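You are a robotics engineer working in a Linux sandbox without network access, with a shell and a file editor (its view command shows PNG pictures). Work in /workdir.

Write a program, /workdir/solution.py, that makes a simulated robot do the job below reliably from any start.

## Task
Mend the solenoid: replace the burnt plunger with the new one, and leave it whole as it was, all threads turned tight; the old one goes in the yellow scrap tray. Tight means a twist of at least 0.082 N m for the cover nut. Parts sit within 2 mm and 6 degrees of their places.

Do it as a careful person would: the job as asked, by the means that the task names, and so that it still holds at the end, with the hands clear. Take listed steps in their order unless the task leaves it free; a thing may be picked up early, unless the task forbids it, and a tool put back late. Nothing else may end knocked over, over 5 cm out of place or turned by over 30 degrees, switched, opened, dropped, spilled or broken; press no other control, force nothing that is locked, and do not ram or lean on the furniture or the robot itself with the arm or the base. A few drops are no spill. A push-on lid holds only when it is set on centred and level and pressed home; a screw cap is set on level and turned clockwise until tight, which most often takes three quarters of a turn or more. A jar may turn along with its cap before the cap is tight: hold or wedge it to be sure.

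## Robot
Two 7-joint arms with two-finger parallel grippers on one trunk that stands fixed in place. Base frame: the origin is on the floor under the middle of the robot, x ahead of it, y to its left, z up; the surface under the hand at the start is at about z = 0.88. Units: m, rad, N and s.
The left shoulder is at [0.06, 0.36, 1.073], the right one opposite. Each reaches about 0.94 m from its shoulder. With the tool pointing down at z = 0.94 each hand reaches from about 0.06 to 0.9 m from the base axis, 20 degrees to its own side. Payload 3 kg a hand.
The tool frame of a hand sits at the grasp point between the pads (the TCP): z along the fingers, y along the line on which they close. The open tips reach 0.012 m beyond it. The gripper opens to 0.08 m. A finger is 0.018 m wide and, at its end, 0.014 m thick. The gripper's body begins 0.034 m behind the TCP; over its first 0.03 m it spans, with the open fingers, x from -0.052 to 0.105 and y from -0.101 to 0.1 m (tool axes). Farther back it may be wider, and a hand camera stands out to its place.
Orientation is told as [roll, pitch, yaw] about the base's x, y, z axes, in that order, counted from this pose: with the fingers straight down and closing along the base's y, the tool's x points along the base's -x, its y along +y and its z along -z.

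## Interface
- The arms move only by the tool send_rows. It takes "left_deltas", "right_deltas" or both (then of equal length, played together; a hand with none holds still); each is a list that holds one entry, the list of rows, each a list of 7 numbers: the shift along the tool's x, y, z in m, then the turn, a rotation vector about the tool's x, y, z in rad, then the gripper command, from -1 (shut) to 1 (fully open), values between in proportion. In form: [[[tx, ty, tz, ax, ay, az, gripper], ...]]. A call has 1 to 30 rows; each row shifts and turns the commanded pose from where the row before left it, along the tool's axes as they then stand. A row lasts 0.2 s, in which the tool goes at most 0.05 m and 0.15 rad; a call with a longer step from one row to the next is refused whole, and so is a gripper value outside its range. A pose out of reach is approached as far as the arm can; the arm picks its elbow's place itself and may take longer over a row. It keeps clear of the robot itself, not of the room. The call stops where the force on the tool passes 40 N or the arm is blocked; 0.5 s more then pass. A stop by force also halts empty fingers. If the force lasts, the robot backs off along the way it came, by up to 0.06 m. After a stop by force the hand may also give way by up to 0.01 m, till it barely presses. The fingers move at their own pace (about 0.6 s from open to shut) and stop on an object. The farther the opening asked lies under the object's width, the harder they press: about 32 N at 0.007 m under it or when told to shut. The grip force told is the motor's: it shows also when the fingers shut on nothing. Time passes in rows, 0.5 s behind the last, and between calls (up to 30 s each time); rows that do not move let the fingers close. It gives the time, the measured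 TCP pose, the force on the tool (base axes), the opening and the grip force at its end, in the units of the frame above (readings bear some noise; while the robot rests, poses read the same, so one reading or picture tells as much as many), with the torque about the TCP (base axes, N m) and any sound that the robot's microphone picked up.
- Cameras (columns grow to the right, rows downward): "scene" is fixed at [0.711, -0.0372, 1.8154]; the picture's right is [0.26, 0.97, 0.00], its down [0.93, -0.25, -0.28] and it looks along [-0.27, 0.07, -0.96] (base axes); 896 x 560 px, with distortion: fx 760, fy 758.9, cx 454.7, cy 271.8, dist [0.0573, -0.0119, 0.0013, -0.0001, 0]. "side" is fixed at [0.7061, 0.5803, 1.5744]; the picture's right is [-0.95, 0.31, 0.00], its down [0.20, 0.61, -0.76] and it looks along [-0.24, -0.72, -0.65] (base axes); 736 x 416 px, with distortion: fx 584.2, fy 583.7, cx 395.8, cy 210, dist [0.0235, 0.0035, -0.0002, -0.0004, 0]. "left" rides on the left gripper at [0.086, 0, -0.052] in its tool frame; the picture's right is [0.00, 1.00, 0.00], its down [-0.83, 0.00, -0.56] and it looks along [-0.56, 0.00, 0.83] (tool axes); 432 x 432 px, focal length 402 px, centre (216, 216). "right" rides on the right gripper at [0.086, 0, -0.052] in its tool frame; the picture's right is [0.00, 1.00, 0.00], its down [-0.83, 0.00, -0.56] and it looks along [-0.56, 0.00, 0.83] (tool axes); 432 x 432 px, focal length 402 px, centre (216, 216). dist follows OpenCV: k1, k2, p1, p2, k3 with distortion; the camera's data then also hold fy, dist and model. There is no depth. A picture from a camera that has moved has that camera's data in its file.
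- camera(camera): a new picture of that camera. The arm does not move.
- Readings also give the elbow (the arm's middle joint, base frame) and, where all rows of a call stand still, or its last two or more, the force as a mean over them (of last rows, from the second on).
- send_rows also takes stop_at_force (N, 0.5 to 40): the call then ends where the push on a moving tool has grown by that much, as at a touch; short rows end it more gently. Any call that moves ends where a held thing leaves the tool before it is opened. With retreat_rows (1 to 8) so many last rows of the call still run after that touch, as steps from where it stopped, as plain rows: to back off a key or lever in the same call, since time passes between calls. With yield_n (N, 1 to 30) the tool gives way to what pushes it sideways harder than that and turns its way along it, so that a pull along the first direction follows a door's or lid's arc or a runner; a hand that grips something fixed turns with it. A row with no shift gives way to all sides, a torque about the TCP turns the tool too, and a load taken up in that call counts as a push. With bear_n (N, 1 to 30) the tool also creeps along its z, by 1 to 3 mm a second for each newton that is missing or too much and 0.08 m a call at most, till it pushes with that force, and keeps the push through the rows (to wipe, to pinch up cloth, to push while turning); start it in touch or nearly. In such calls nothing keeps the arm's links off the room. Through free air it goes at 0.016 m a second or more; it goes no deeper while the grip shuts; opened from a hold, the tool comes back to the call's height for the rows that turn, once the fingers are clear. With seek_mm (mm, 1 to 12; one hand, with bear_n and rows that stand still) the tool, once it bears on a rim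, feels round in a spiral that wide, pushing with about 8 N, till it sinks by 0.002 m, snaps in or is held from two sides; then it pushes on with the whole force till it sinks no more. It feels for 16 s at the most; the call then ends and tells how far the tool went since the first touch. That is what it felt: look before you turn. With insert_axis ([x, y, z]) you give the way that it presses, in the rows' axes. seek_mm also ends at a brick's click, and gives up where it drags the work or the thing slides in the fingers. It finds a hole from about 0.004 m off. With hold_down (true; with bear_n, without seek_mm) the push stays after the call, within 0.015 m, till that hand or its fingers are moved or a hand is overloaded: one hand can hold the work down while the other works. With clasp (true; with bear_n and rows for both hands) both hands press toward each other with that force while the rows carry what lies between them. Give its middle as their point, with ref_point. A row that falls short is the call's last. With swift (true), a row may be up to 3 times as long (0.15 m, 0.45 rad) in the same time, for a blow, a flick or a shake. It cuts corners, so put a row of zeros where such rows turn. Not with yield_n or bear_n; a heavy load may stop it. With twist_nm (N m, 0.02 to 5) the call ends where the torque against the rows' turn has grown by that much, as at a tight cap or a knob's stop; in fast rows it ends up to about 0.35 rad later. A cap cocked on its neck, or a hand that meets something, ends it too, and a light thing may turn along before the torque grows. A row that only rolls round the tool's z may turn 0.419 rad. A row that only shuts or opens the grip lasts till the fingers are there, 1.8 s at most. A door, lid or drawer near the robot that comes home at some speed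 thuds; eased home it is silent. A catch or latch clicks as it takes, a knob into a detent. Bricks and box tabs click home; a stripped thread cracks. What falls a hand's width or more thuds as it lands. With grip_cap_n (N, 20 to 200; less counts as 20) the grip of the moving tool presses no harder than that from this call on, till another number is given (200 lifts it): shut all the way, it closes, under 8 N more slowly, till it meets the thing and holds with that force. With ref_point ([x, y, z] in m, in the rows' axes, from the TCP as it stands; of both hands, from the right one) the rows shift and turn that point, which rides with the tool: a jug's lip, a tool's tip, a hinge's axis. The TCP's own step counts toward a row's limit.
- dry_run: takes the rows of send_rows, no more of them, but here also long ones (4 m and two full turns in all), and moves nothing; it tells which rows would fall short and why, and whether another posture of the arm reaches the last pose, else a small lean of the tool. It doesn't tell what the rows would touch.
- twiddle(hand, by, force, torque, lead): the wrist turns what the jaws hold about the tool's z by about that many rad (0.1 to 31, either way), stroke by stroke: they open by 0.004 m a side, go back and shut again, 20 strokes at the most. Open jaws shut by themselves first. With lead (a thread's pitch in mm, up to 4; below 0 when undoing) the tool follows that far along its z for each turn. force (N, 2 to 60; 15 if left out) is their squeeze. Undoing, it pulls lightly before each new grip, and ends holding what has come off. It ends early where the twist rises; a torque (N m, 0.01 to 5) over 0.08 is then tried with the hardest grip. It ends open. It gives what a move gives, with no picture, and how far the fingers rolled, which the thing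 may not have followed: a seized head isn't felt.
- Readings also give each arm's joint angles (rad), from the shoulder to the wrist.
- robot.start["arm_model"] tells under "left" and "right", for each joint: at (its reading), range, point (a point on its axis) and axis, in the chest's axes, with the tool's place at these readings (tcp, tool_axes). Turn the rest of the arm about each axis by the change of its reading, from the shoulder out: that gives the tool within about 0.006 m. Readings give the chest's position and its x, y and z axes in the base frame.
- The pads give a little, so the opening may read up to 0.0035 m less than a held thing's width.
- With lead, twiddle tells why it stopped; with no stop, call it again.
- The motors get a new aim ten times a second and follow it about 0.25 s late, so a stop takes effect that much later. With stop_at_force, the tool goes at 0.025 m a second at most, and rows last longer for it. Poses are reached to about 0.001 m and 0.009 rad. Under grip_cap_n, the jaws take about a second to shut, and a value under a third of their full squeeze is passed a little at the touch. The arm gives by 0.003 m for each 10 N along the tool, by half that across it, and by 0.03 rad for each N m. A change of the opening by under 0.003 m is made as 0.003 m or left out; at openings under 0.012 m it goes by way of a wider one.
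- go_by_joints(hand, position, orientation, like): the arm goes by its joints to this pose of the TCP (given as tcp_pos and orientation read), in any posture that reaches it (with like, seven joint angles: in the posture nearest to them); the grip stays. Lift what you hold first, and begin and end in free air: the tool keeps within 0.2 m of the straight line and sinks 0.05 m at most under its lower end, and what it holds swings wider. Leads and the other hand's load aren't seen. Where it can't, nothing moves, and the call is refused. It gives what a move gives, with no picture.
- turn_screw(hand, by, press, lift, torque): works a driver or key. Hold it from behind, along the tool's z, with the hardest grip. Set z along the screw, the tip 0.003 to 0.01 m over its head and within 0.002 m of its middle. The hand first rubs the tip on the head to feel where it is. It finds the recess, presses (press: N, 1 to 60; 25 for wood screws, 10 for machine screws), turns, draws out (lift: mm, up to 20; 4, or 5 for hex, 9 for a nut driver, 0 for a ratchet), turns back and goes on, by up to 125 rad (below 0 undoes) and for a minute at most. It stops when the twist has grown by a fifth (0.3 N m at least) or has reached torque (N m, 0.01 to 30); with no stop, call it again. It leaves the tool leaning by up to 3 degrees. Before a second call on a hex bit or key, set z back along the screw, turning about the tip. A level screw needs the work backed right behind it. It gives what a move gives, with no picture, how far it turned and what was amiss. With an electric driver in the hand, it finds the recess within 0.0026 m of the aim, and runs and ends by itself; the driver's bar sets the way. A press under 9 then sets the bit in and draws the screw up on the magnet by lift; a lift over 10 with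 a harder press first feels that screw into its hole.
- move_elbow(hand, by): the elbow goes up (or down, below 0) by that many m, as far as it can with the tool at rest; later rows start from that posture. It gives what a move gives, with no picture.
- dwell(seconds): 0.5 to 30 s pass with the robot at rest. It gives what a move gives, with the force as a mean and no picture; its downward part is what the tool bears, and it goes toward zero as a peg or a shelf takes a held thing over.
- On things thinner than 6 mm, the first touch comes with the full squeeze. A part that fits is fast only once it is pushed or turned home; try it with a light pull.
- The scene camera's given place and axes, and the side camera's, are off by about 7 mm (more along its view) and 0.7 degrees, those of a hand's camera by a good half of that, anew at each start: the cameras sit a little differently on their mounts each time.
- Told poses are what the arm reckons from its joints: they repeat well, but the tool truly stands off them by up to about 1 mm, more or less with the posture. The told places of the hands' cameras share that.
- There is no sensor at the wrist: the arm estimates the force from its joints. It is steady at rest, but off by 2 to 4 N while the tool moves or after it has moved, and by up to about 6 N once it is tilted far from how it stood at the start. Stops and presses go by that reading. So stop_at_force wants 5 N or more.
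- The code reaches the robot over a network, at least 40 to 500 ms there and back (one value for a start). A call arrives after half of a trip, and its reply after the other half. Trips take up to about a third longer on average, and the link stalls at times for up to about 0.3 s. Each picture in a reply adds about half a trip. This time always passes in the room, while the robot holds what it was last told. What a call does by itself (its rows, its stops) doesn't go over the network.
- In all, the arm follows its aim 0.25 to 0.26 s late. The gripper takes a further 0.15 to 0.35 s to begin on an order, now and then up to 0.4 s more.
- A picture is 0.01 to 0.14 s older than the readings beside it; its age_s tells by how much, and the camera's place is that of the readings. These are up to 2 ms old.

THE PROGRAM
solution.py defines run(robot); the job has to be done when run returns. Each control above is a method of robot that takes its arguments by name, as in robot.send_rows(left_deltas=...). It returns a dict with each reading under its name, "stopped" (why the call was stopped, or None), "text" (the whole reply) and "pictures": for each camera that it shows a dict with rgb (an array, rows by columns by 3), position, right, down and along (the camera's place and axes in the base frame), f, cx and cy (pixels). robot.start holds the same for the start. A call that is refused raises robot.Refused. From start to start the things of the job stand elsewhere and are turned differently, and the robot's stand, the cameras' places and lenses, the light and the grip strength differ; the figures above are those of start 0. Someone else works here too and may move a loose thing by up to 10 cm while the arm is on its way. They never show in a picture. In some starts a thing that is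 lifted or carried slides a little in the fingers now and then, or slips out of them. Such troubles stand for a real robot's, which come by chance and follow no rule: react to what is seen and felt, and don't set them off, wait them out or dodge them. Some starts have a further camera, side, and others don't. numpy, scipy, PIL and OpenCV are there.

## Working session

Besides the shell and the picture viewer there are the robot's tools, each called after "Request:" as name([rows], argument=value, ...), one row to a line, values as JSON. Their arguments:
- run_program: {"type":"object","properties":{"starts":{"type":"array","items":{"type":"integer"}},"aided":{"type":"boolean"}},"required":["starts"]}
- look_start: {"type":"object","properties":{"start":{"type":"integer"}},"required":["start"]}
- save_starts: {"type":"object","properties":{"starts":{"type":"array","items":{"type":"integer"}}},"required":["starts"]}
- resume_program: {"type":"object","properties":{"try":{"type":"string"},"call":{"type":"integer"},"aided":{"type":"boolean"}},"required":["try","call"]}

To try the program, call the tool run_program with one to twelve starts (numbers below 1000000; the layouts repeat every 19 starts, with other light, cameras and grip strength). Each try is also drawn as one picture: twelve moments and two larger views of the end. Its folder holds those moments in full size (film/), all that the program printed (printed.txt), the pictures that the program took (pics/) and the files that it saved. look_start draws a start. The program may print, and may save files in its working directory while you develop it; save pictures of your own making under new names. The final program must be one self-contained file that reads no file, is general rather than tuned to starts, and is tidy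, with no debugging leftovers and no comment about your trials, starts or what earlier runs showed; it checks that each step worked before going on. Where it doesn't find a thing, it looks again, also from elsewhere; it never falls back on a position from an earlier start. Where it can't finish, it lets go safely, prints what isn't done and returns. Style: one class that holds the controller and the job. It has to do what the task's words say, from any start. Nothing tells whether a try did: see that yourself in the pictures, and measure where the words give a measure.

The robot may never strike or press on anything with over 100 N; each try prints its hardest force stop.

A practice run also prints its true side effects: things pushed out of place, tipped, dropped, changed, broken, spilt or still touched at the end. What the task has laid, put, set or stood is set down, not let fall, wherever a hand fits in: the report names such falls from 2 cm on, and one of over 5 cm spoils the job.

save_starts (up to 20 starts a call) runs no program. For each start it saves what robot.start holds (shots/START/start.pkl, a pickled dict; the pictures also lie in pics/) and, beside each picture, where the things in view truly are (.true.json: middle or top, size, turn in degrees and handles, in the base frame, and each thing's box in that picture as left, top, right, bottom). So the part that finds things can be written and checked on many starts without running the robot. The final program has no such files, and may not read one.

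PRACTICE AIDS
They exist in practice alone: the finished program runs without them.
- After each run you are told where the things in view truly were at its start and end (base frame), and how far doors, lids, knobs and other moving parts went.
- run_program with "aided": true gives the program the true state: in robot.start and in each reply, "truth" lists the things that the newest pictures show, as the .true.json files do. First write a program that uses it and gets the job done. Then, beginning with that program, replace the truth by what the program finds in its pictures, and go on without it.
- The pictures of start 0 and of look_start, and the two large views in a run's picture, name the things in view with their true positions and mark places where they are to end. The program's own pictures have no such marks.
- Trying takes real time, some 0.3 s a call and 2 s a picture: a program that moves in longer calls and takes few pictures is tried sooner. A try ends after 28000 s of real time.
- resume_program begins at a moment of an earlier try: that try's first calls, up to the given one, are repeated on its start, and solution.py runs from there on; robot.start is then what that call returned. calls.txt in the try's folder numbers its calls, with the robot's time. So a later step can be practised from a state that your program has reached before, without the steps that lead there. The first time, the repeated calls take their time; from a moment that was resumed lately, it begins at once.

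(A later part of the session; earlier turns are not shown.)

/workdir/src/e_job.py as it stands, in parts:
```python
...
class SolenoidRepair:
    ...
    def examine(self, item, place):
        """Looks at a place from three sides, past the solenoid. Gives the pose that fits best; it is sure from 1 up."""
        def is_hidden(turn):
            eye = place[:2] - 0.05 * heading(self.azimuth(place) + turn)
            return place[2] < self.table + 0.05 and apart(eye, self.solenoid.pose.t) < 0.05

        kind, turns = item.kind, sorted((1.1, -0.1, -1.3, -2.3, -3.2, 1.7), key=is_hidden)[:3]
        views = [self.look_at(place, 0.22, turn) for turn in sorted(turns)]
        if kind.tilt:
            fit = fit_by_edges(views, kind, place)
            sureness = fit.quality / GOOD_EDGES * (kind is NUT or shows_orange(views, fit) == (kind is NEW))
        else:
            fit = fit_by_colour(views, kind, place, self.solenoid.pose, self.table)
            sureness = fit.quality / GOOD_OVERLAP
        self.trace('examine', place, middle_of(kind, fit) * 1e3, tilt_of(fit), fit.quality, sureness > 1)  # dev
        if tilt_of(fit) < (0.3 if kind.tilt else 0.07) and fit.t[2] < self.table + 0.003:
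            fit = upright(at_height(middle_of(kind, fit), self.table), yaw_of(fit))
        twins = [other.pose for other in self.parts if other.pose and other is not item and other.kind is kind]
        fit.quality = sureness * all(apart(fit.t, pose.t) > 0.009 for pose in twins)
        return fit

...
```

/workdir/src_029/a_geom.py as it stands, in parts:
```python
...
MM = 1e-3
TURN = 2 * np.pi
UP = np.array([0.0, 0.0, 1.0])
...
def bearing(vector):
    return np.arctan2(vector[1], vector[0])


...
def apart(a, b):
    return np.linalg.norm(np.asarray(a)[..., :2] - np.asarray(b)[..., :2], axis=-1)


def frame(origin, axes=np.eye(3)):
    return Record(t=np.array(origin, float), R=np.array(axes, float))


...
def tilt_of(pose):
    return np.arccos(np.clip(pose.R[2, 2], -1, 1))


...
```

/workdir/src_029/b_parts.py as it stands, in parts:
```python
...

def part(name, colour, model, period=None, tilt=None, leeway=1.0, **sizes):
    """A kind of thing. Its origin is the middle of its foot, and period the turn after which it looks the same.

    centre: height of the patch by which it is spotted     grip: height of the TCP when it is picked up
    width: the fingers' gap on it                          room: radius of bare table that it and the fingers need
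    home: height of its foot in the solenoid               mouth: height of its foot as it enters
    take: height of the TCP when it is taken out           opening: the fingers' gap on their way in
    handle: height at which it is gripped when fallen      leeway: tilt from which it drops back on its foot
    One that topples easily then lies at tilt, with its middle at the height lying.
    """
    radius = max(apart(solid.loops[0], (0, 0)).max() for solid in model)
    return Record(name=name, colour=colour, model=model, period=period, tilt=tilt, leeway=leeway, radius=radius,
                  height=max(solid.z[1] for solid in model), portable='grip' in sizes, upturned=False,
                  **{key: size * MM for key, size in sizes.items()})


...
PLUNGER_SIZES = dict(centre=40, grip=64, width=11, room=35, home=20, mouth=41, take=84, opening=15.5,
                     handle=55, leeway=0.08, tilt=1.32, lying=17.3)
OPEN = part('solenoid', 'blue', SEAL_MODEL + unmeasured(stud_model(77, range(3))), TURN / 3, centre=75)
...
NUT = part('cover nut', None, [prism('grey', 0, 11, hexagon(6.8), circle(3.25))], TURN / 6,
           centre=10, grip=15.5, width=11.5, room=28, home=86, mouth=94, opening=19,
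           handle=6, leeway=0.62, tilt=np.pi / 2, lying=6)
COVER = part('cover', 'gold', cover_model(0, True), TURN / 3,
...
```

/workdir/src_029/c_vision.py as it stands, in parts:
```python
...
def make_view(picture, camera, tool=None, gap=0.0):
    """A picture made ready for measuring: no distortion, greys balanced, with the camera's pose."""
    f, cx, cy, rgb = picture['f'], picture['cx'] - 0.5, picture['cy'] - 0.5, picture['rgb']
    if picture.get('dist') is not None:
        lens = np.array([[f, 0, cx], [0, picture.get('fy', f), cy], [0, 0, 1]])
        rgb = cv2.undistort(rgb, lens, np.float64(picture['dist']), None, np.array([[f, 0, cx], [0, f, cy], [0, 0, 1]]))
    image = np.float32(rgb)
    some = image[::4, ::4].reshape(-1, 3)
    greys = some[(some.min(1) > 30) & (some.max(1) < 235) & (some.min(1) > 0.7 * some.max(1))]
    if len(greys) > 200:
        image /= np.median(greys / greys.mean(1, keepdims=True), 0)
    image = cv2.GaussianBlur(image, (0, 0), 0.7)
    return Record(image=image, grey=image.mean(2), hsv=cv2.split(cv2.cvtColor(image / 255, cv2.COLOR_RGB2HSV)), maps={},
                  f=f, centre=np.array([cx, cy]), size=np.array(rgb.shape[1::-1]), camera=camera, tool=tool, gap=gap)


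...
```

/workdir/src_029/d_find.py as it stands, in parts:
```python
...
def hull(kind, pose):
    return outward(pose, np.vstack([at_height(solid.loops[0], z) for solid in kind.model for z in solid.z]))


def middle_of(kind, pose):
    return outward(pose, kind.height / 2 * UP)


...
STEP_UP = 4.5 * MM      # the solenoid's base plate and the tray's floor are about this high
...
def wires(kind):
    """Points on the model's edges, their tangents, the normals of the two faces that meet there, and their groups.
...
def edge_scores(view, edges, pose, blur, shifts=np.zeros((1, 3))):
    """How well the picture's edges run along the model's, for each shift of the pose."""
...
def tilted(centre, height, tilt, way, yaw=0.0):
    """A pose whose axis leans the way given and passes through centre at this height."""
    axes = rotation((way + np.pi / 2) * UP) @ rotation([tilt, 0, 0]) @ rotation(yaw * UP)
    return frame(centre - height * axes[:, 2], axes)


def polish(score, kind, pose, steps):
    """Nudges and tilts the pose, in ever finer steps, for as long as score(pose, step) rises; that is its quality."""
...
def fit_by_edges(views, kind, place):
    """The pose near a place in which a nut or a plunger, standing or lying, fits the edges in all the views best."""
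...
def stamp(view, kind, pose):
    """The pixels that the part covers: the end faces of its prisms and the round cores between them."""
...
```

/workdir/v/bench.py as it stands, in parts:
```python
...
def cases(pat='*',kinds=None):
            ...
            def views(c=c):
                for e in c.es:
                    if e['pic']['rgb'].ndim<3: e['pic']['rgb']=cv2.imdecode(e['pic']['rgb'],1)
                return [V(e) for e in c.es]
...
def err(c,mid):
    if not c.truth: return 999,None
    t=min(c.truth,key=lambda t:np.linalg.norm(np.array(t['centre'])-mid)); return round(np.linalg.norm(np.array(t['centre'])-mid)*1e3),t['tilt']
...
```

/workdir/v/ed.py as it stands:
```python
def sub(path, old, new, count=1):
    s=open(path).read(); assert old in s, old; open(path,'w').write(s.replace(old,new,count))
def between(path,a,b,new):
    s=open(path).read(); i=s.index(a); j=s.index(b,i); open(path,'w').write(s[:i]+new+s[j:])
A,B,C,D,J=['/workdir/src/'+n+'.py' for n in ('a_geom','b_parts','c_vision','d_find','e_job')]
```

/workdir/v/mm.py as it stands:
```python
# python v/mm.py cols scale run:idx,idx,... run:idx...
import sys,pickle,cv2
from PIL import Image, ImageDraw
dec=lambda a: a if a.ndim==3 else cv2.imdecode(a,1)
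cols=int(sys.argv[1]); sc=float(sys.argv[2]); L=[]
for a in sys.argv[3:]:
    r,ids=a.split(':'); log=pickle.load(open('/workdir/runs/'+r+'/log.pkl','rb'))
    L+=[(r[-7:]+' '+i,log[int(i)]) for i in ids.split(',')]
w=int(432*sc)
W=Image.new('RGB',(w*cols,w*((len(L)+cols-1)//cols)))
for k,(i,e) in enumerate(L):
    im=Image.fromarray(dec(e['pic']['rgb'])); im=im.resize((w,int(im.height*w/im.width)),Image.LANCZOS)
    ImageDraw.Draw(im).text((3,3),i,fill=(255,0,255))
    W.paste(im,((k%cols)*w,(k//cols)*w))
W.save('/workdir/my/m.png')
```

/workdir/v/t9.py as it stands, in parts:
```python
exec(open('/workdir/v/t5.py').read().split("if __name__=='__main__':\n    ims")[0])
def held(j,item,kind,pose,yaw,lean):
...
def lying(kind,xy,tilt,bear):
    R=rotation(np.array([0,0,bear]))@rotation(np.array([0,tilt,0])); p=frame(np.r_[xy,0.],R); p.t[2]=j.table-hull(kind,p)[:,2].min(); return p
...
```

```bash
cd /workdir && sed -n 126,278p src/d_find.py; python v/mm.py 3 0.9 031_start166:61,62,63 031_start167:55,56,57; python v/t2.py 031_start166 "burnt" 62; python v/t2.py 031_start167 "burnt" 55 56 57
```

```text
# ---------------------------------------------------------------- things that have fallen or been moved

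GOOD_EDGES, GOOD_OVERLAP = 0.26, 0.75
STEP_UP = 4.5 * MM      # the solenoid's base plate and the tray's floor are about this high


def changed_places(before, after, cells, bare, known):
    """The middles of the patches of bare table that differ between two like views, outside the known hulls."""
    shades, shown = [], bare
    for view in (before, after):
        pixels = project(view, cells)
        shades.append(sample(cv2.GaussianBlur(np.log(view.image[..., 2] + 20), (0, 0), 1), pixels))
        unhidden = cv2.erode(paint(view, known + finger_hulls(view), np.ones_like(view.grey), 0), np.ones((11, 11)))
        shown = shown & inside(view, pixels, 8) & (sample(unhidden, pixels) > 0.5)
    if not shown.any():
        return []
    change = shades[1] - shades[0]
    change = cv2.GaussianBlur(np.abs(change - np.median(change[shown])) * shown, (0, 0), 1.5)
    count, labels = cv2.connectedComponents(cv2.dilate(np.uint8(change > 0.13), np.ones((3, 3))))
    return [np.average(cells[labels == label], 0, change[labels == label] ** 2) for label in range(1, count)]


def wires(kind):
    """Points on the model's edges, their tangents, the normals of the two faces that meet there, and their groups.

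    The rims of each prism make one group and its sides another, so that one long edge in a picture counts for little.
    """
    rows = []
    for number, solid in enumerate(solid for solid in kind.model if solid.colour != 'steel'):
        for hole, loop in enumerate(solid.loops):
            along = at_height(np.roll(loop, -1, 0) - loop, 0.0)
            along /= np.linalg.norm(along, axis=1, keepdims=True)
            side, up, group = np.cross(along, UP), np.tile(UP, (len(loop), 1)), np.full(len(loop), 3 * number)
            for z, end in zip(solid.z, (-up, up)):
                middles = at_height((loop + np.roll(loop, -1, 0)) / 2, z)
                rows.append(np.c_[middles, along, end, end / 2 if hole else side, group + min(hole, 1)])
            for z in [] if hole or np.ptp(solid.z) < 5 * MM else np.arange(solid.z[0] + 0.6 * MM, solid.z[1], 1.4 * MM):
                rows.append(np.c_[at_height(loop, z), up, side, np.roll(side, 1, 0), group + 2])
    return np.split(np.vstack(rows), [3, 6, 9, 12], axis=1)


def edge_scores(view, edges, pose, blur, shifts=np.zeros((1, 3))):
    """How well the picture's edges run along the model's, for each shift of the pose."""
    points, tangents, first, second, groups = edges
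    front = [((inward(pose, view.camera.t) - points) * normals).sum(1) > 0 for normals in (first, second)]
    shown = np.where((first * second).sum(1) < 0.7, front[0] | front[1], front[0] != front[1])
    points, tangents = outward(pose, points[shown]), tangents[shown] @ pose.R.T
    pixels, across = image_normals(view, points, tangents, np.cross(tangents, points - view.camera.t))
    middle = points.mean(0)
    if blur not in view.maps:
        sigma = blur * view.f / np.linalg.norm(middle - view.camera.t)
        view.maps[blur] = np.float32(np.gradient(cv2.GaussianBlur(np.log(view.image[..., 2] + 15), (0, 0), sigma)))
    spots = pixels + (project(view, middle + shifts) - project(view, middle))[:, None]
    down, right = (sample(slope, spots) for slope in view.maps[blur])
    steep = np.abs(right * across[:, 0] + down * across[:, 1])
    along = np.abs(right * across[:, 1] - down * across[:, 0])
    members = groups[shown] == np.unique(groups[shown])
    return (steep - along) / (steep + along + 0.01) @ (members / members.sum(0)).mean(1)


def tilted(centre, height, tilt, way, yaw=0.0):
    """A pose whose axis leans the way given and passes through centre at this height."""
    axes = rotation((way + np.pi / 2) * UP) @ rotation([tilt, 0, 0]) @ rotation(yaw * UP)
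    return frame(centre - height * axes[:, 2], axes)


def polish(score, kind, pose, steps):
    """Nudges and tilts the pose, in ever finer steps, for as long as score(pose, step) rises; that is its quality."""
    for step in steps:
        best, before = score(pose, step), -np.inf
        while best > before + 1e-4:
            before = best
            for nudge in np.r_[np.eye(6), -np.eye(6)] * step:
                axes = pose.R @ rotation(nudge[3:] / kind.radius)
                trial = frame(middle_of(kind, pose) + nudge[:3] - axes[:, 2] * kind.height / 2, axes)
                pose, best = max((pose, best), (trial, score(trial, step)), key=lambda pair: pair[1])
    pose.quality = best
    return pose


def fit_by_edges(views, kind, place):
    """The pose near a place in which a nut or a plunger, standing or lying, fits the edges in all the views best."""
    edges, step = wires(kind), 1.3 * MM
    marks = np.arange(-0.025 - kind.height / 4, 0.025 + kind.height / 4, step)
    shifts = np.stack(np.meshgrid(marks, marks, [0.0, STEP_UP]), -1).reshape(-1, 3)

    def settle(poses):
        scores = np.mean([[edge_scores(view, edges, pose, step / 2, shifts) for pose in poses] for view in views], 0)
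        turned, shifted = np.unravel_index(scores.argmax(), scores.shape)
        return polish(lambda pose, step: np.mean([edge_scores(view, edges, pose, step / 2) for view in views]),
                      kind, frame(poses[turned].t + shifts[shifted], poses[turned].R), (step, 0.6 * MM, 0.25 * MM))

    standing = [upright(place, yaw) for yaw in np.arange(0, kind.period or 0.1, 0.2)]
    lying = [tilted(place + kind.lying * UP, kind.height / 2, kind.tilt, way) for way in np.arange(0, TURN, 0.2)]
    return max(settle(standing), settle(lying), key=lambda pose: pose.quality)


def stamp(view, kind, pose):
    """The pixels that the part covers: the end faces of its prisms and the round cores between them."""
    canvas = np.zeros(view.grey.shape, np.uint8)
    for solid in kind.model:
        core = apart(solid.loops[0], (0, 0)).min() * circle(1.0)
        paint(view, [outward(pose, np.vstack([at_height(core, z) for z in solid.z]))], canvas, 1)
        for z in solid.z:
            face = project(view, outward(pose, at_height(solid.loops[0], z)))
            cv2.fillPoly(canvas, [np.int32(16 * face)], 1, cv2.LINE_8, 4)
    return canvas > 0


def fit_by_colour(views, kind, place, solenoid, table):
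    """The pose near a place, at any tilt, in which a part of one colour covers that colour in all the views best."""
    marks = np.arange(-0.06, 0.061, 0.003)
    grid = at_height(place, table + 0.06) + np.stack(np.meshgrid(marks, marks, marks), -1)
    masks = [colour_maps(view, kind.colour)[0] for view in views]
    votes = 1.0 * ((grid[..., 2] < table + 0.035) | (apart(grid, solenoid.t) < 0.05))
    for view, mask in zip(views, masks):
        pixels = project(view, grid)
        votes *= sample(cv2.GaussianBlur(mask, (0, 0), kind.radius / MM), pixels) * inside(view, pixels)
    centre = grid.reshape(-1, 3)[votes.argmax()]
    hidden = [hull(OPEN, solenoid)] if centre[2] < table + 0.035 else []
    others = [paint(view, hidden + finger_hulls(view), 1 - mask, 0) for view, mask in zip(views, masks)]
    around = centre + np.vstack([at_height(1.4 * kind.radius * circle(1.0), z) for z in (-0.012, 0.012)])
    masks = [mask * paint(view, [around], np.zeros_like(mask), 1) for view, mask in zip(views, masks)]

    def overlap(pose, _step=None):
        shares = []
        for view, mask, other in zip(views, masks, others):
            covered = stamp(view, kind, pose)
            shares.append(mask[covered].sum() / (mask.sum() + other[covered].sum() + 1))
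        clearance = hull(kind, pose)[:, 2].min() - table
        return np.mean(shares) - 20 * max(-clearance - MM, 0) - 5 * np.clip(clearance - MM, 0, 0.015) * bool(hidden)

    def settle(tilt):
        ways, yaws = np.arange(0, TURN, 0.7 / max(np.sin(tilt), 0.01)), np.arange(0, kind.period or 0.1, 0.35)
        starts = [tilted(centre, kind.centre, tilt, way, yaw) for way in ways for yaw in yaws]
        for start in starts:
            start.t[2] += max(table - hull(kind, start)[:, 2].min(), 0.0)
        return polish(overlap, kind, max(starts, key=overlap), (4 * MM, 2 * MM, MM, 0.5 * MM))

    def merit(fit):
        return fit.quality + 0.2 * np.mean([edge_scores(view, wires(kind), fit, 0.6 * MM) for view in views])

    return max(map(settle, np.linspace(0, np.pi, 9)), key=merit)


def shows_orange(views, pose):
    """Whether the plunger in this pose has the new one's disc."""
    rim = outward(pose, at_height(circle(17) * MM, 38.4 * MM))
    return np.mean([sample(colour_maps(view, 'orange')[0], project(view, rim)[None]) for view in views]) > 0.35


# ---------------------------------------------------------------- the hand camera's mount
62 270 [0.55 0.11 1.01] 0.0041 [('burnt plunger', [0.6, 0.102, 0.91], -95.0, [0.869, 0.95], 38)]
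55 245 [ 0.56 -0.08  1.06] 0.0038 [('burnt plunger', [0.538, 0.022, 0.956], -46.0, [0.922, 0.989], 67)]
56 247 [ 0.57 -0.05  1.06] 0.0038 [('burnt plunger', [0.538, 0.022, 0.956], -46.0, [0.922, 0.989], 67)]
57 249 [ 0.51 -0.07  1.06] 0.0038 [('burnt plunger', [0.538, 0.022, 0.956], -46.0, [0.922, 0.989], 67)]
```

View /workdir/my/m.png

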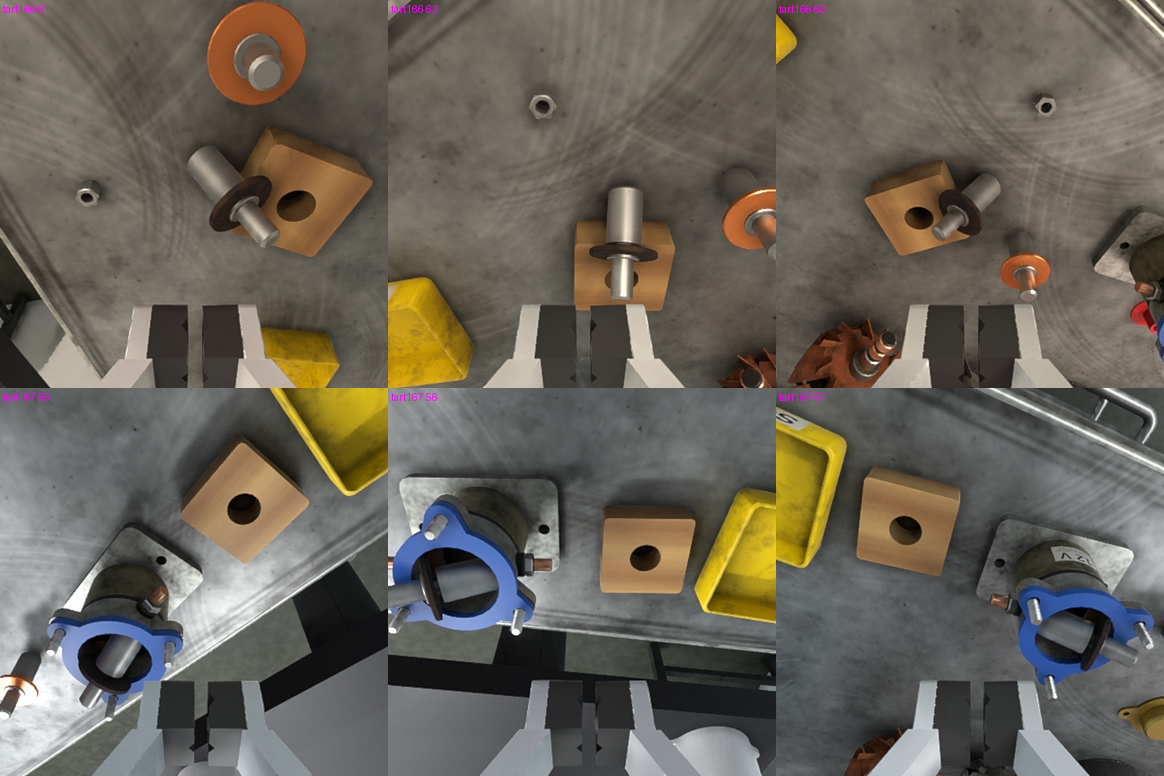

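```bash
cd /workdir && grep -n "STEP screw on cover nut 2" runs/031_start168/trace.txt; grep -v "see solenoid\|twist\|pull\|studs\|hold\|home\|PECK" runs/031_start168/trace.txt | sed -n '/DROPPED cover nut/,+7p;/STEP screw on cover nut 2/,+34p' | cut -c1-150 | sed 's/np.float64//g'; cat v/bench.py | head -30
```

```text
130:1058 c432 p111 STEP screw on cover nut 2
 397 c151 p42 DROPPED cover nut 8 16 from centre 0.271
 397 c151 p42 SETBACK the cover nut slipped out of the fingers
 399 c153 p42 SEARCH cover nut
 408 c159 p45 examine [ 0.55 -0.1   0.88] [564.05 -67.55 886.3 ] 1.6574 0.2377 False
 413 c161 p46 changes []
 414 c163 p47 changes []
 417 c165 p48 changes [[0.78 0.04]]
 430 c173 p51 examine [0.78 0.04 0.88] [779.08  45.57 885.85] 1.5561 0.469 True
1058 c432 p111 STEP screw on cover nut 2
1058 c432 p111 ANYHOW cover nut -0.8681 -0.3 crowding 178 cost 16.2017 {'slant': (1.2555717558764674), 'skew': (0.2587910591184455
1068 c436 p111 SETBACK the hand met something on its way to the cover nut
1070 c437 p111 SEARCH cover nut
1082 c445 p114 examine [0.78 0.05 0.88] [778.88  45.37 886.8 ] 1.5708 0.4842 True
1082 c445 p114 ANYHOW cover nut -3.224 0.45 crowding 115 cost 25.1333 {'slant': (-1.1207963267948962), 'skew': (0.866025403784439)
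1104 c450 p114 SETBACK the hand met something on its way to the cover nut
1107 c451 p114 SEARCH cover nut
1128 c461 p117 examine [0.78 0.05 0.88] [779.03  44.67 886.55] 1.3806 0.4513 True
1128 c461 p117 ANYHOW cover nut -3.2685 0.2 crowding 181 cost 27.252 {'slant': (1.4033267095483568), 'skew': (0.8504157411817364),
1149 c467 p117 SETBACK the hand met something on its way to the cover nut
1152 c468 p117 SEARCH cover nut
1172 c478 p120 examine [0.78 0.04 0.88] [779.28  45.52 887.05] 1.6076 0.4616 True
1172 c478 p120 ANYHOW cover nut 0.4407 -0.3 crowding 162 cost 27.4114 {'slant': (-0.3000000000000087), 'skew': (0.9993242543197799
1184 c481 p120 SETBACK the hand met something on its way to the cover nut
1187 c482 p120 SEARCH cover nut
1203 c490 p123 examine [0.78 0.05 0.88] [779.08  45.32 886.7 ] 1.5708 0.4906 True
1203 c490 p123 ANYHOW cover nut -0.3456 -0.15 crowding 240 cost 27.5668 {'slant': (1.4207612243019785), 'skew': (0.707106780968725
1219 c495 p123 SETBACK the hand met something on its way to the cover nut
1223 c496 p123 SEARCH cover nut
1242 c506 p126 examine [0.78 0.05 0.88] [779.18  45.37 886.15] 1.572 0.4587 True
1242 c506 p126 ANYHOW cover nut -0.8818 -0.3 crowding 161 cost 27.5823 {'slant': (1.2695759301632465), 'skew': (0.2588188652751599
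1255 c509 p126 SETBACK the hand met something on its way to the cover nut
1257 c510 p126 SEARCH cover nut
1276 c520 p129 examine [0.78 0.05 0.88] [778.73  45.17 886.45] 1.5708 0.4518 True
1276 c520 p129 ANYHOW cover nut -3.2238 0.7 crowding 229 cost 30.0421 {'slant': (-0.8707963267948962), 'skew': (0.866025403784439)
1300 c526 p129 STOP stopped in row 5 (left hand): the arm was blocked (hand on something outside); the commanded pose is now the measured one
1300 c526 p129 SETBACK stopped in row 5 (left hand): the arm was blocked (hand on something outside); the commanded pose is now the measured one
1303 c527 p129 SEARCH cover nut
1320 c535 p132 examine [0.78 0.05 0.88] [778.98  45.77 889.05] 1.3798 0.4487 True
1320 c535 p132 ANYHOW cover nut -3.1871 0.7 crowding 175 cost 28.0069 {'slant': (-0.5017131028227917), 'skew': (0.8502691200703227
1341 c540 p132 STOP stopped in row 26 (left hand): the arm was blocked (forearm on something outside); the commanded pose is now the measured one
1341 c540 p132 SETBACK stopped in row 26 (left hand): the arm was blocked (forearm on something outside); the commanded pose is now the measured one
1344 c541 p132 SEARCH cover nut
1359 c549 p135 examine [0.78 0.05 0.88] [779.23  45.32 886.2 ] 1.5708 0.4527 True
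exec(open('/workdir/v/t3.py').read().split("if __name__")[0])
import glob,time
KINDS={'cover nut':NUT,'cover':COVER,'arc shield':SHIELD,'new plunger':NEW,'burnt plunger':BURNT}
def cases(pat='*',kinds=None):
    for f in sorted(glob.glob(f'/workdir/v/cases_{pat}.pkl')):
        cs=pickle.load(open(f,'rb'))
        if not cs: continue
        M,S=loadmap(cs[0]['run'])
        for c in cs:
            if kinds and c['kind'] not in kinds: continue
            c=Record(**c); c.map=M; c.K=KINDS[c.kind]; c.sol.t[2]=c.table; c.tray.t[2]=c.table
            c.place[2]=c.table+(.08 if c.place[2]>.93 else 0)
            c.tag=f'{c.run[2:3]}_{c.run[9:]}:{c.p}'
            def views(c=c):
                for e in c.es:
                    if e['pic']['rgb'].ndim<3: e['pic']['rgb']=cv2.imdecode(e['pic']['rgb'],1)
                return [V(e) for e in c.es]
            c.views=views
            yield c
def err(c,mid):
    if not c.truth: return 999,None
    t=min(c.truth,key=lambda t:np.linalg.norm(np.array(t['centre'])-mid)); return round(np.linalg.norm(np.array(t['centre'])-mid)*1e3),t['tilt']
def show(v,kind,pose,w=150,sc=2,at=None):
    im=cv2.resize(v.raw,None,fx=sc,fy=sc,interpolation=cv2.INTER_CUBIC)
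    p,t,a,b,sharp=wires(kind); fr=[((inward(pose,v.camera.t)-p)*n).sum(1)>0 for n in (a,b)]
    for u in project(v,outward(pose,p[np.where(sharp,fr[0]|fr[1],fr[0]!=fr[1])])): cv2.circle(im,tuple(np.int32((u+.5)*sc)),1,(255,0,255),-1)
    c=np.int32(project(v,middle_of(kind,pose) if at is None else at)*sc); im=np.pad(im,((w,w),(w,w),(0,0))); c=np.clip(c,0,432*sc-1)
    return im[c[1]:c[1]+2*w,c[0]:c[0]+2*w].copy()
```

```bash
cd /workdir && python v/mm.py 3 0.8 031_start168:112,113,114; python v/t8.py 1 031_start168 >/dev/null; cp my/m.png my/map168.png; python v/mm.py 3 0.8 031_start168:112,113,114; python - <<'E'
import cv2,numpy as np
a=cv2.imread('/workdir/my/m.png'); b=cv2.imread('/workdir/my/map168.png'); b=cv2.resize(b,(int(b.shape[1]*a.shape[0]/b.shape[0]),a.shape[0]))
cv2.imwrite('/workdir/my/m.png',np.hstack([a,b]))
E
ls v/cases_*.pkl | wc -l; ls v; sed -n 1,40p v/cases.py 2>/dev/null
```

```text
10
b2.py
b3.py
bench.py
cals.pkl
cals2.pkl
cases.py
cases_018_start5.pkl
cases_019_start0.pkl
cases_019_start1.pkl
cases_019_start11.pkl
cases_019_start12.pkl
cases_019_start13.pkl
cases_019_start14.pkl
cases_019_start15.pkl
cases_019_start5.pkl
cases_019_start8.pkl
dv.py
ed.py
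fall.py
g1.py
g2.py
g3.py
g4.py
g5.py
g6.py
g7.py
jumps.py
lint.py
mkresume.py
mm.py
mounts.pkl
n1.py
n2.py
n3.py
p1.py
p2.py
p3.py
p4.py
p5.py
p6.py
s1.py
t1.py
t2.py
t3.py
t4.py
t5.py
t6.py
t7.py
t8.py
t9.py
u1.py
u2.py
u3.py
u4.py
u5.py
u6.py
vis0.py
w1.py
w2.py
w3.py
# collects examine triples with truth
exec(open('/workdir/v/t3.py').read().split("if __name__")[0])
import re,glob
NAMES={'cover nut':'cover nut','cover':'solenoid cover','arc shield':'arc shield','new plunger':'new plunger','burnt plunger':'burnt plunger'}
for r in sys.argv[1:]:
    txt=open(f'/workdir/runs/{r}/trace.txt').read()
    if 'examine' not in txt: continue
    L=load(r); M,S=loadmap(r); kind=None; out=[]
    for l in txt.split('\n'):
        if 'SEARCH' in l: kind=l.split('SEARCH ')[1].strip()
        m=re.match(r'\s*\d+ c\d+ p(\d+) examine \[(.*?)\] \[(.*?)\] (\S+) (\S+) (\w+)',l)
        if not m: continue
        p=int(m[1]); es=L[p-2:p+1]
        ts=[t for e in es for t in (e['truth'] or []) if 'centre' in t and t['name']==NAMES[kind]]
        sol=[truth(e,'solenoid body') for e in L[:p+1] if e['truth'] and tr(e,'solenoid body')][-1]
        tray=[truth(e,'yellow scrap tray') for e in L[:p+1] if e['truth'] and tr(e,'yellow scrap tray')][-1]
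        out.append(dict(run=r,p=p,kind=kind,place=np.array(m[2].split(),float),old=(np.array(m[3].split(),float),float(m[4]),float(m[5]),m[6]),es=es,truth=ts,sol=sol,tray=tray,table=S['table']))
    for c in out:
        for e in c['es']:
            if e['pic']['rgb'].ndim==3: e['pic']['rgb']=cv2.imencode('.png',e['pic']['rgb'])[1]
    pickle.dump(out,open(f'/workdir/v/cases_{r}.pkl','wb')); print(r,len(out),{c['kind'] for c in out})
```

View /workdir/my/m.png

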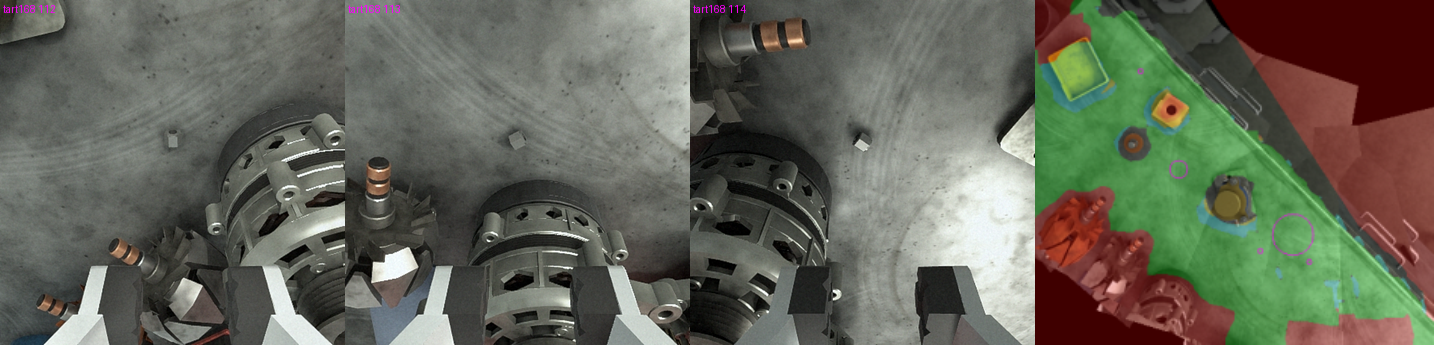

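```bash
cd /workdir && python v/cases.py 031_start163 031_start164 031_start166 031_start167 031_start168 031_start178 029_start161 027_start118 027_start119 027_start120 027_start121 027_start136 2>&1 | tail -12; cat > v/b4.py <<'E'
exec(open('/workdir/v/bench.py').read())
def fit2(views, kind, place, levels=(0.0, STEP_UP)):
    edges, step = wires(kind), max(1.3 * MM, kind.height / 25)
    marks = np.arange(-0.025 - kind.height / 4, 0.025 + kind.height / 4, step)
    shifts = np.stack(np.meshgrid(marks, marks, levels), -1).reshape(-1, 3)
    def settle(tilt):
        ways = np.arange(0, TURN, 0.2 / max(np.sin(tilt), 0.01))
        poses = [tilted(place, kind.height / 2, tilt, way) for way in ways]
        for pose in poses: pose.t[2] += place[2] - hull(kind, pose)[:, 2].min()
        scores = np.mean([[edge_scores(view, edges, pose, step / 2, shifts) for pose in poses] for view in views], 0)
        turned, shifted = np.unravel_index(scores.argmax(), scores.shape)
        return polish(lambda pose, step: np.mean([edge_scores(view, edges, pose, step / 2) for view in views]),
                      kind, frame(poses[turned].t + shifts[shifted], poses[turned].R), (step, 1.2 * MM, 0.6 * MM, 0.25 * MM))
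    return [settle(t) for t in (0, .33, .66, 1.0, 1.32, 1.65, 2.0)]
if __name__=='__main__':
  n=0
  for c in cases(sys.argv[1],['new plunger','burnt plunger']):
    n+=1
    if n%2!=int(sys.argv[2]): continue
    near=err(c,c.place+[0,0,.02])[0]
    if near>60 and (n//2)%3: continue
    t=time.time(); vs=c.views(); fs=fit2(vs,c.K,c.place); f=max(fs,key=lambda p:p.quality)
    print(c.tag,c.kind[:3],'near',near,'old %.2f'%c.old[2],err(c,c.old[0]/1e3)[0],'new %.2f'%f.quality,err(c,middle_of(c.K,f)),round(np.degrees(tilt_of(f))),'%.0fs'%(time.time()-t),np.round([x.quality for x in fs],2),flush=True)
E
(OMP_NUM_THREADS=1 python v/b4.py '*' 0 > my/b4_0.txt &  OMP_NUM_THREADS=1 python v/b4.py '*' 1 > my/b4_1.txt; wait); cat my/b4_?.txt | sort -k4 -n | cut -c1-140
```

```text
031_start163 17 {'burnt plunger', 'cover nut', 'arc shield'}
031_start164 11 {'arc shield', 'new plunger', 'cover nut', 'cover'}
031_start166 19 {'arc shield', 'burnt plunger', 'cover nut', 'cover'}
031_start167 14 {'burnt plunger'}
031_start168 18 {'new plunger', 'cover nut'}
031_start178 16 {'arc shield', 'new plunger', 'cover nut', 'cover'}
029_start161 1 {'new plunger'}
027_start118 1 {'cover nut'}
1_164:89 new near 3 old 0.42 1 new 0.42 (0, 75) 74 15s [0.1  0.14 0.19 0.26 0.42 0.42 0.17]
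1_178:81 new near 3 old 0.31 1 new 0.25 (7, 75) 74 15s [0.08 0.12 0.18 0.21 0.25 0.21 0.19]
1_178:85 new near 4 old 0.28 2 new 0.32 (1, 75) 73 15s [0.11 0.11 0.14 0.18 0.32 0.18 0.15]
9_5:66 bur near 8 old 0.34 3 new 0.40 (2, 75) 76 15s [0.15 0.21 0.12 0.3  0.4  0.32 0.15]
1_178:96 new near 9 old 0.35 2 new 0.31 (3, 75) 77 14s [0.11 0.09 0.18 0.15 0.31 0.25 0.13]
9_161:64 new near 10 old 0.37 2 new 0.38 (1, 0) 0 13s [0.38 0.21 0.23 0.12 0.1  0.12 0.11]
1_168:80 new near 11 old 0.35 2 new 0.35 (1, 0) 0 15s [0.35 0.2  0.17 0.15 0.12 0.11 0.09]
9_13:74 new near 11 old 0.39 1 new 0.38 (2, 0) 0 13s [0.38 0.22 0.21 0.11 0.1  0.11 0.1 ]
9_0:82 bur near 12 old 0.41 1 new 0.36 (2, 0) 0 13s [0.36 0.13 0.22 0.12 0.09 0.1  0.11]
9_5:70 bur near 13 old 0.46 0 new 0.39 (1, 0) 0 15s [0.39 0.15 0.14 0.15 0.09 0.1  0.12]
1_166:67 bur near 14 old 0.14 18 new 0.43 (2, 38) 38 15s [0.16 0.15 0.43 0.25 0.15 0.14 0.15]
9_13:69 new near 14 old 0.40 1 new 0.35 (2, 0) 0 13s [0.35 0.21 0.27 0.12 0.12 0.13 0.16]
1_163:112 bur near 16 old 0.37 1 new 0.38 (1, 0) 0 13s [0.38 0.17 0.12 0.13 0.13 0.09 0.15]
1_163:61 bur near 18 old 0.25 13 new 0.32 (5, 73) 58 14s [0.12 0.17 0.18 0.32 0.18 0.17 0.2 ]
9_0:78 bur near 18 old 0.31 2 new 0.34 (2, 76) 76 13s [0.1  0.13 0.23 0.26 0.34 0.26 0.14]
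9_15:67 bur near 20 old 0.29 6 new 0.32 (4, 75) 76 13s [0.11 0.17 0.19 0.24 0.32 0.18 0.19]
1_166:63 bur near 25 old 0.16 8 new 0.42 (2, 38) 39 13s [0.15 0.15 0.42 0.26 0.13 0.15 0.16]
9_15:72 bur near 29 old 0.29 4 new 0.31 (3, 75) 72 13s [0.1  0.17 0.22 0.26 0.31 0.23 0.23]
9_0:75 bur near 33 old 0.40 1 new 0.29 (5, 76) 85 16s [0.08 0.13 0.16 0.18 0.28 0.29 0.19]
9_0:72 bur near 39 old 0.27 27 new 0.39 (2, 76) 77 16s [0.06 0.13 0.16 0.11 0.22 0.39 0.12]
9_5:59 bur near 70 old 0.26 101 new 0.18 (110, 75) 57 15s [0.09 0.16 0.17 0.18 0.17 0.12 0.12]
1_167:100 bur near 75 old 0.10 73 new 0.14 (70, 67) 56 15s [0.08 0.12 0.1  0.14 0.14 0.1  0.12]
1_167:97 bur near 76 old 0.12 64 new 0.17 (71, 67) 57 15s [0.06 0.09 0.11 0.17 0.11 0.1  0.14]
1_164:78 new near 78 old 0.22 98 new 0.22 (97, 75) 76 15s [0.08 0.08 0.16 0.19 0.22 0.19 0.17]
9_5:62 bur near 99 old 0.19 116 new 0.18 (120, 75) 116 15s [0.09 0.14 0.14 0.14 0.14 0.16 0.18]
1_178:78 new near 101 old 0.20 120 new 0.20 (121, 75) 34 15s [0.1  0.13 0.2  0.19 0.19 0.19 0.16]
9_0:102 new near 114 old 0.24 93 new 0.25 (113, 75) 30 13s [0.13 0.11 0.25 0.17 0.18 0.15 0.17]
9_0:98 new near 114 old 0.26 91 new 0.23 (114, 75) 31 13s [0.12 0.12 0.23 0.18 0.18 0.16 0.14]
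1_163:93 bur near 120 old 0.13 121 new 0.15 (89, 73) 79 13s [0.15 0.09 0.12 0.1  0.15 0.13 0.14]
1_166:95 bur near 138 old 0.17 116 new 0.20 (129, 38) 110 15s [0.11 0.13 0.17 0.15 0.12 0.07 0.2 ]
1_166:98 bur near 139 old 0.15 120 new 0.17 (165, 38) 65 15s [0.06 0.14 0.16 0.17 0.16 0.14 0.14]
1_163:96 bur near 146 old 0.14 117 new 0.14 (117, 73) 80 15s [0.09 0.07 0.11 0.13 0.14 0.12 0.12]
1_163:73 bur near 195 old 0.14 200 new 0.16 (230, 73) 31 15s [0.08 0.11 0.16 0.12 0.15 0.12 0.1 ]
9_15:103 bur near 242 old 0.28 245 new 0.21 (237, 75) 83 14s [0.16 0.15 0.17 0.13 0.21 0.21 0.13]
9_15:106 bur near 242 old 0.24 249 new 0.23 (236, 75) 83 14s [0.17 0.14 0.11 0.17 0.23 0.2  0.13]
9_15:80 bur near 299 old 0.18 286 new 0.18 (282, 75) 98 12s [0.09 0.11 0.14 0.17 0.14 0.18 0.17]
1_166:74 bur near 321 old 0.16 307 new 0.17 (295, 38) 37 15s [0.1  0.11 0.17 0.12 0.13 0.11 0.17]
1_163:66 bur near 999 old 0.09 999 new 0.14 (999, None) 125 14s [0.07 0.07 0.13 0.06 0.1  0.06 0.14]
1_166:113 bur near 999 old 0.10 999 new 0.13 (999, None) 76 15s [0.08 0.1  0.12 0.11 0.13 0.09 0.12]
1_166:116 bur near 999 old 0.13 999 new 0.25 (999, None) 42 14s [0.07 0.11 0.25 0.18 0.11 0.13 0.19]
1_167:69 bur near 999 old 0.14 999 new 0.23 (999, None) 58 15s [0.04 0.08 0.18 0.23 0.12 0.14 0.16]
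1_167:76 bur near 999 old 0.11 999 new 0.17 (999, None) 119 15s [0.11 0.09 0.12 0.15 0.11 0.14 0.17]
9_15:75 bur near 999 old 0.20 999 new 0.19 (999, None) 32 14s [0.07 0.16 0.19 0.14 0.17 0.15 0.13]
```

```bash
cd /workdir && grep -n "\.lying\|\.tilt\b" src/*.py; python - <<'E'
exec(open('v/ed.py').read())
between(D,"def fit_by_edges(","def stamp(",'''def fit_by_edges(views, kind, place, levels):
    """The pose near a place, resting at one of these levels, in which a nut or a plunger fits the views' edges best."""
    def settle(poses, shifts, step):
        scores = np.mean([[edge_scores(view, edges, pose, step / 2, shifts) for pose in poses] for view in views], 0)
        turned, shifted = np.unravel_index(scores.argmax(), scores.shape)
        return polish(lambda pose, step: np.mean([edge_scores(view, edges, pose, step / 2) for view in views]),
                      kind, frame(poses[turned].t + shifts[shifted], poses[turned].R), (step, 0.6 * MM, 0.25 * MM))

    def roughly(tilt):
        step, reach = max(1.3 * MM, kind.height / 25), 0.025 + kind.height / 4
        ways = np.arange(0, TURN, 0.2 / np.sin(tilt)) if tilt else np.arange(0, kind.period or 0.1, 0.2)
        poses = [tilted(place, kind.height / 2, tilt, way) for way in ways]
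        for pose in poses:
            pose.t[2] += place[2] - hull(kind, pose)[:, 2].min()
        return settle(poses, lattice(np.arange(-reach, reach, step), levels), step)

    def finely(rough):
        middle, tilt, way = middle_of(kind, rough), tilt_of(rough), bearing(rough.R[:, 2])
        poses = [tilted(middle, kind.height / 2, tilt + more, way + aside)
                 for more in 0.1 * np.arange(-2, 3) for aside in 0.1 * np.arange(-2, 3)]
        return settle(poses, lattice(np.arange(-5, 6) * 1.3 * MM, np.arange(-3, 4) * 1.3 * MM), 1.3 * MM)

    edges = wires(kind)
    fits = sorted(map(roughly, kind.tilts), key=lambda fit: -fit.quality)
    return max(fits + [finely(fit) for fit in fits[:2] if kind is not NUT], key=lambda fit: fit.quality)


''')
sub(D,'''def polish(score''','''def lattice(marks, levels):
    return np.stack(np.meshgrid(marks, marks, levels), -1).reshape(-1, 3)


def polish(score''')
sub(B,"period=None, tilt=None, leeway=1.0","period=None, tilts=(), leeway=1.0")
sub(B,"    One that topples easily then lies at tilt, with its middle at the height lying.\n","    One that has no colour all over is looked for by its edges, at the tilts given.\n")
sub(B,"period=period, tilt=tilt,","period=period, tilts=tilts,")
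sub(B,"tilt=1.32, lying=17.3)","tilts=np.arange(7) * 0.33)")
sub(B,"tilt=np.pi / 2, lying=6)","tilts=(0.0, np.pi / 2))")
sub(B,"tilts=np.arange(7) * 0.33)","tilts=(0.0, 0.33, 0.66, 1.0, 1.32, 1.65, 2.0))")
sub(J,"""        if kind.tilt:
            fit = fit_by_edges(views, kind, place)
""","""        if kind.tilts:
            sunk = place[2] > self.table + 0.05 and kind is not NUT
            fit = fit_by_edges(views, kind, place, np.arange(-0.04, 0.001, 0.005) if sunk else (0.0, STEP_UP))
""")
sub(J,"(0.3 if kind.tilt else 0.07)","(0.2 if kind.tilts else 0.07)")
E
grep -n "def between" -A6 v/ed.py; cat > v/b4.py <<'E'
exec(open('/workdir/v/bench.py').read())
n=0
for c in cases(sys.argv[1],sys.argv[3].split(',')):
    n+=1
    if n%2!=int(sys.argv[2]): continue
    near=err(c,c.place+[0,0,.02])[0]
    if near>60 and (n//2)%3 and c.place[2]<.93: continue
    t=time.time(); vs=c.views(); f=fit_by_edges(vs,c.K,c.place,np.arange(-.04,.001,.005) if c.place[2]>.93 and c.K is not NUT else (0.,STEP_UP))
    print(c.tag,c.kind[:3],'near',near,'UP' if c.place[2]>.93 else '','old %.2f'%c.old[2],err(c,c.old[0]/1e3)[0],'new %.2f'%f.quality,err(c,middle_of(c.K,f)),round(np.degrees(tilt_of(f))),'%.0fs'%(time.time()-t),flush=True)
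E
(OMP_NUM_THREADS=1 python v/b4.py '*' 0 'new plunger,burnt plunger' > my/b4_0.txt &  OMP_NUM_THREADS=1 python v/b4.py '*' 1 'new plunger,burnt plunger' > my/b4_1.txt; wait); cat my/b4_?.txt | sort -k4 -n | cut -c1-100
```

```text
src/d_find.py:220:    lying = [tilted(place + kind.lying * UP, kind.height / 2, kind.tilt, way) for way in np.arange(0, TURN, 0.2)]
src/e_job.py:375:        if kind.tilt:
src/e_job.py:382:        if tilt_of(fit) < (0.3 if kind.tilt else 0.07) and fit.t[2] < self.table + 0.003:
3:def between(path,a,b,new):
4-    s=open(path).read(); i=s.index(a); j=s.index(b,i); open(path,'w').write(s[:i]+new+s[j:])
5-A,B,C,D,J=['/workdir/src/'+n+'.py' for n in ('a_geom','b_parts','c_vision','d_find','e_job')]
1_164:89 new near 3  old 0.42 1 new 0.41 (0, 75) 71 16s
1_178:81 new near 3  old 0.31 1 new 0.32 (2, 75) 74 15s
1_178:85 new near 4  old 0.28 2 new 0.33 (1, 75) 75 14s
9_5:66 bur near 8  old 0.34 3 new 0.40 (2, 75) 76 15s
1_178:96 new near 9  old 0.35 2 new 0.35 (2, 75) 73 14s
9_161:64 new near 10  old 0.37 2 new 0.37 (1, 0) 0 12s
1_168:80 new near 11  old 0.35 2 new 0.35 (1, 0) 0 16s
9_13:74 new near 11  old 0.39 1 new 0.38 (1, 0) 2 14s
9_0:82 bur near 12  old 0.41 1 new 0.36 (2, 0) 0 14s
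9_5:70 bur near 13  old 0.46 0 new 0.37 (1, 0) 2 13s
1_166:67 bur near 14  old 0.14 18 new 0.43 (2, 38) 38 16s
9_13:69 new near 14  old 0.40 1 new 0.35 (2, 0) 1 14s
1_163:112 bur near 16  old 0.37 1 new 0.36 (1, 0) 3 16s
1_163:61 bur near 18  old 0.25 13 new 0.39 (1, 73) 69 14s
9_0:78 bur near 18  old 0.31 2 new 0.34 (2, 76) 76 15s
9_15:67 bur near 20  old 0.29 6 new 0.31 (4, 75) 75 14s
1_166:63 bur near 25  old 0.16 8 new 0.42 (2, 38) 39 16s
9_15:72 bur near 29  old 0.29 4 new 0.31 (4, 75) 72 13s
9_0:75 bur near 33  old 0.40 1 new 0.40 (1, 76) 75 17s
9_0:72 bur near 39  old 0.27 27 new 0.37 (2, 76) 79 17s
9_5:59 bur near 70  old 0.26 101 new 0.19 (111, 75) 50 14s
1_167:100 bur near 75  old 0.10 73 new 0.16 (70, 67) 52 15s
1_167:97 bur near 76  old 0.12 64 new 0.18 (70, 67) 56 15s
1_164:78 new near 78  old 0.22 98 new 0.22 (97, 75) 76 14s
9_5:62 bur near 99  old 0.19 116 new 0.19 (121, 75) 116 13s
1_178:78 new near 101  old 0.20 120 new 0.24 (121, 75) 32 16s
9_0:102 new near 114  old 0.24 93 new 0.26 (112, 75) 31 15s
9_0:98 new near 114  old 0.26 91 new 0.25 (113, 75) 31 18s
1_163:93 bur near 120  old 0.13 121 new 0.17 (87, 73) 98 15s
1_166:95 bur near 138  old 0.17 116 new 0.21 (132, 38) 110 15s
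1_166:98 bur near 139  old 0.15 120 new 0.16 (137, 38) 36 15s
1_163:96 bur near 146  old 0.14 117 new 0.15 (147, 73) 75 15s
1_163:73 bur near 195  old 0.14 200 new 0.18 (233, 73) 31 13s
9_15:103 bur near 242  old 0.28 245 new 0.25 (237, 75) 82 14s
9_15:106 bur near 242  old 0.24 249 new 0.22 (233, 75) 81 12s
9_15:80 bur near 299  old 0.18 286 new 0.20 (273, 75) 129 12s
1_166:74 bur near 321  old 0.16 307 new 0.19 (329, 38) 125 13s
1_163:66 bur near 999  old 0.09 999 new 0.14 (999, None) 132 15s
1_166:113 bur near 999  old 0.10 999 new 0.14 (999, None) 74 16s
1_166:116 bur near 999  old 0.13 999 new 0.25 (999, None) 42 15s
1_167:69 bur near 999  old 0.14 999 new 0.23 (999, None) 56 17s
1_167:76 bur near 999  old 0.11 999 new 0.19 (999, None) 120 17s
9_15:75 bur near 999  old 0.20 999 new 0.21 (999, None) 32 13s
```

```bash
cd /workdir && sed -i 's/GOOD_EDGES, GOOD_OVERLAP = 0.26, 0.75/GOOD_EDGES, GOOD_OVERLAP = 0.28, 0.75/' src/d_find.py && cat > v/b5.py <<'E'
exec(open('/workdir/v/bench.py').read())
n=0
for c in cases(sys.argv[1],['new plunger','burnt plunger']):
    if apart(c.place,c.sol.t)>.075: continue
    n+=1
    if n%2!=int(sys.argv[2]) or n>int(sys.argv[3]): continue
    c.place=c.sol.t+.08*UP
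    t=time.time(); vs=c.views(); f=fit_by_edges(vs,c.K,c.place,np.arange(-.04,.001,.005))
    print(c.tag,c.kind[:3],'new %.2f'%f.quality,err(c,middle_of(c.K,f)),round(np.degrees(tilt_of(f))),'%.0fs'%(time.time()-t),flush=True)
E
(OMP_NUM_THREADS=1 python v/b5.py '031_start16[67]' 0 14 > my/b4_0.txt &  OMP_NUM_THREADS=1 python v/b5.py '031_start16[67]' 1 14 > my/b4_1.txt; wait); cat my/b4_?.txt | sort | cut -c1-100
```

```text
1_166:101 bur new 0.22 (189, 38) 123 62s
1_166:104 bur new 0.26 (187, 38) 133 60s
1_166:107 bur new 0.18 (162, 38) 121 58s
1_166:110 bur new 0.20 (208, 38) 60 57s
1_166:113 bur new 0.20 (999, None) 63 59s
1_166:95 bur new 0.20 (194, 38) 60 65s
1_166:98 bur new 0.21 (178, 38) 57 64s
1_167:100 bur new 0.23 (2, 67) 67 63s
1_167:57 bur new 0.29 (13, 67) 118 56s
1_167:85 bur new 0.30 (2, 67) 60 62s
1_167:88 bur new 0.25 (21, 67) 51 62s
1_167:91 bur new 0.26 (1, 67) 61 64s
1_167:94 bur new 0.26 (15, 67) 52 65s
1_167:97 bur new 0.29 (1, 67) 71 62s
```

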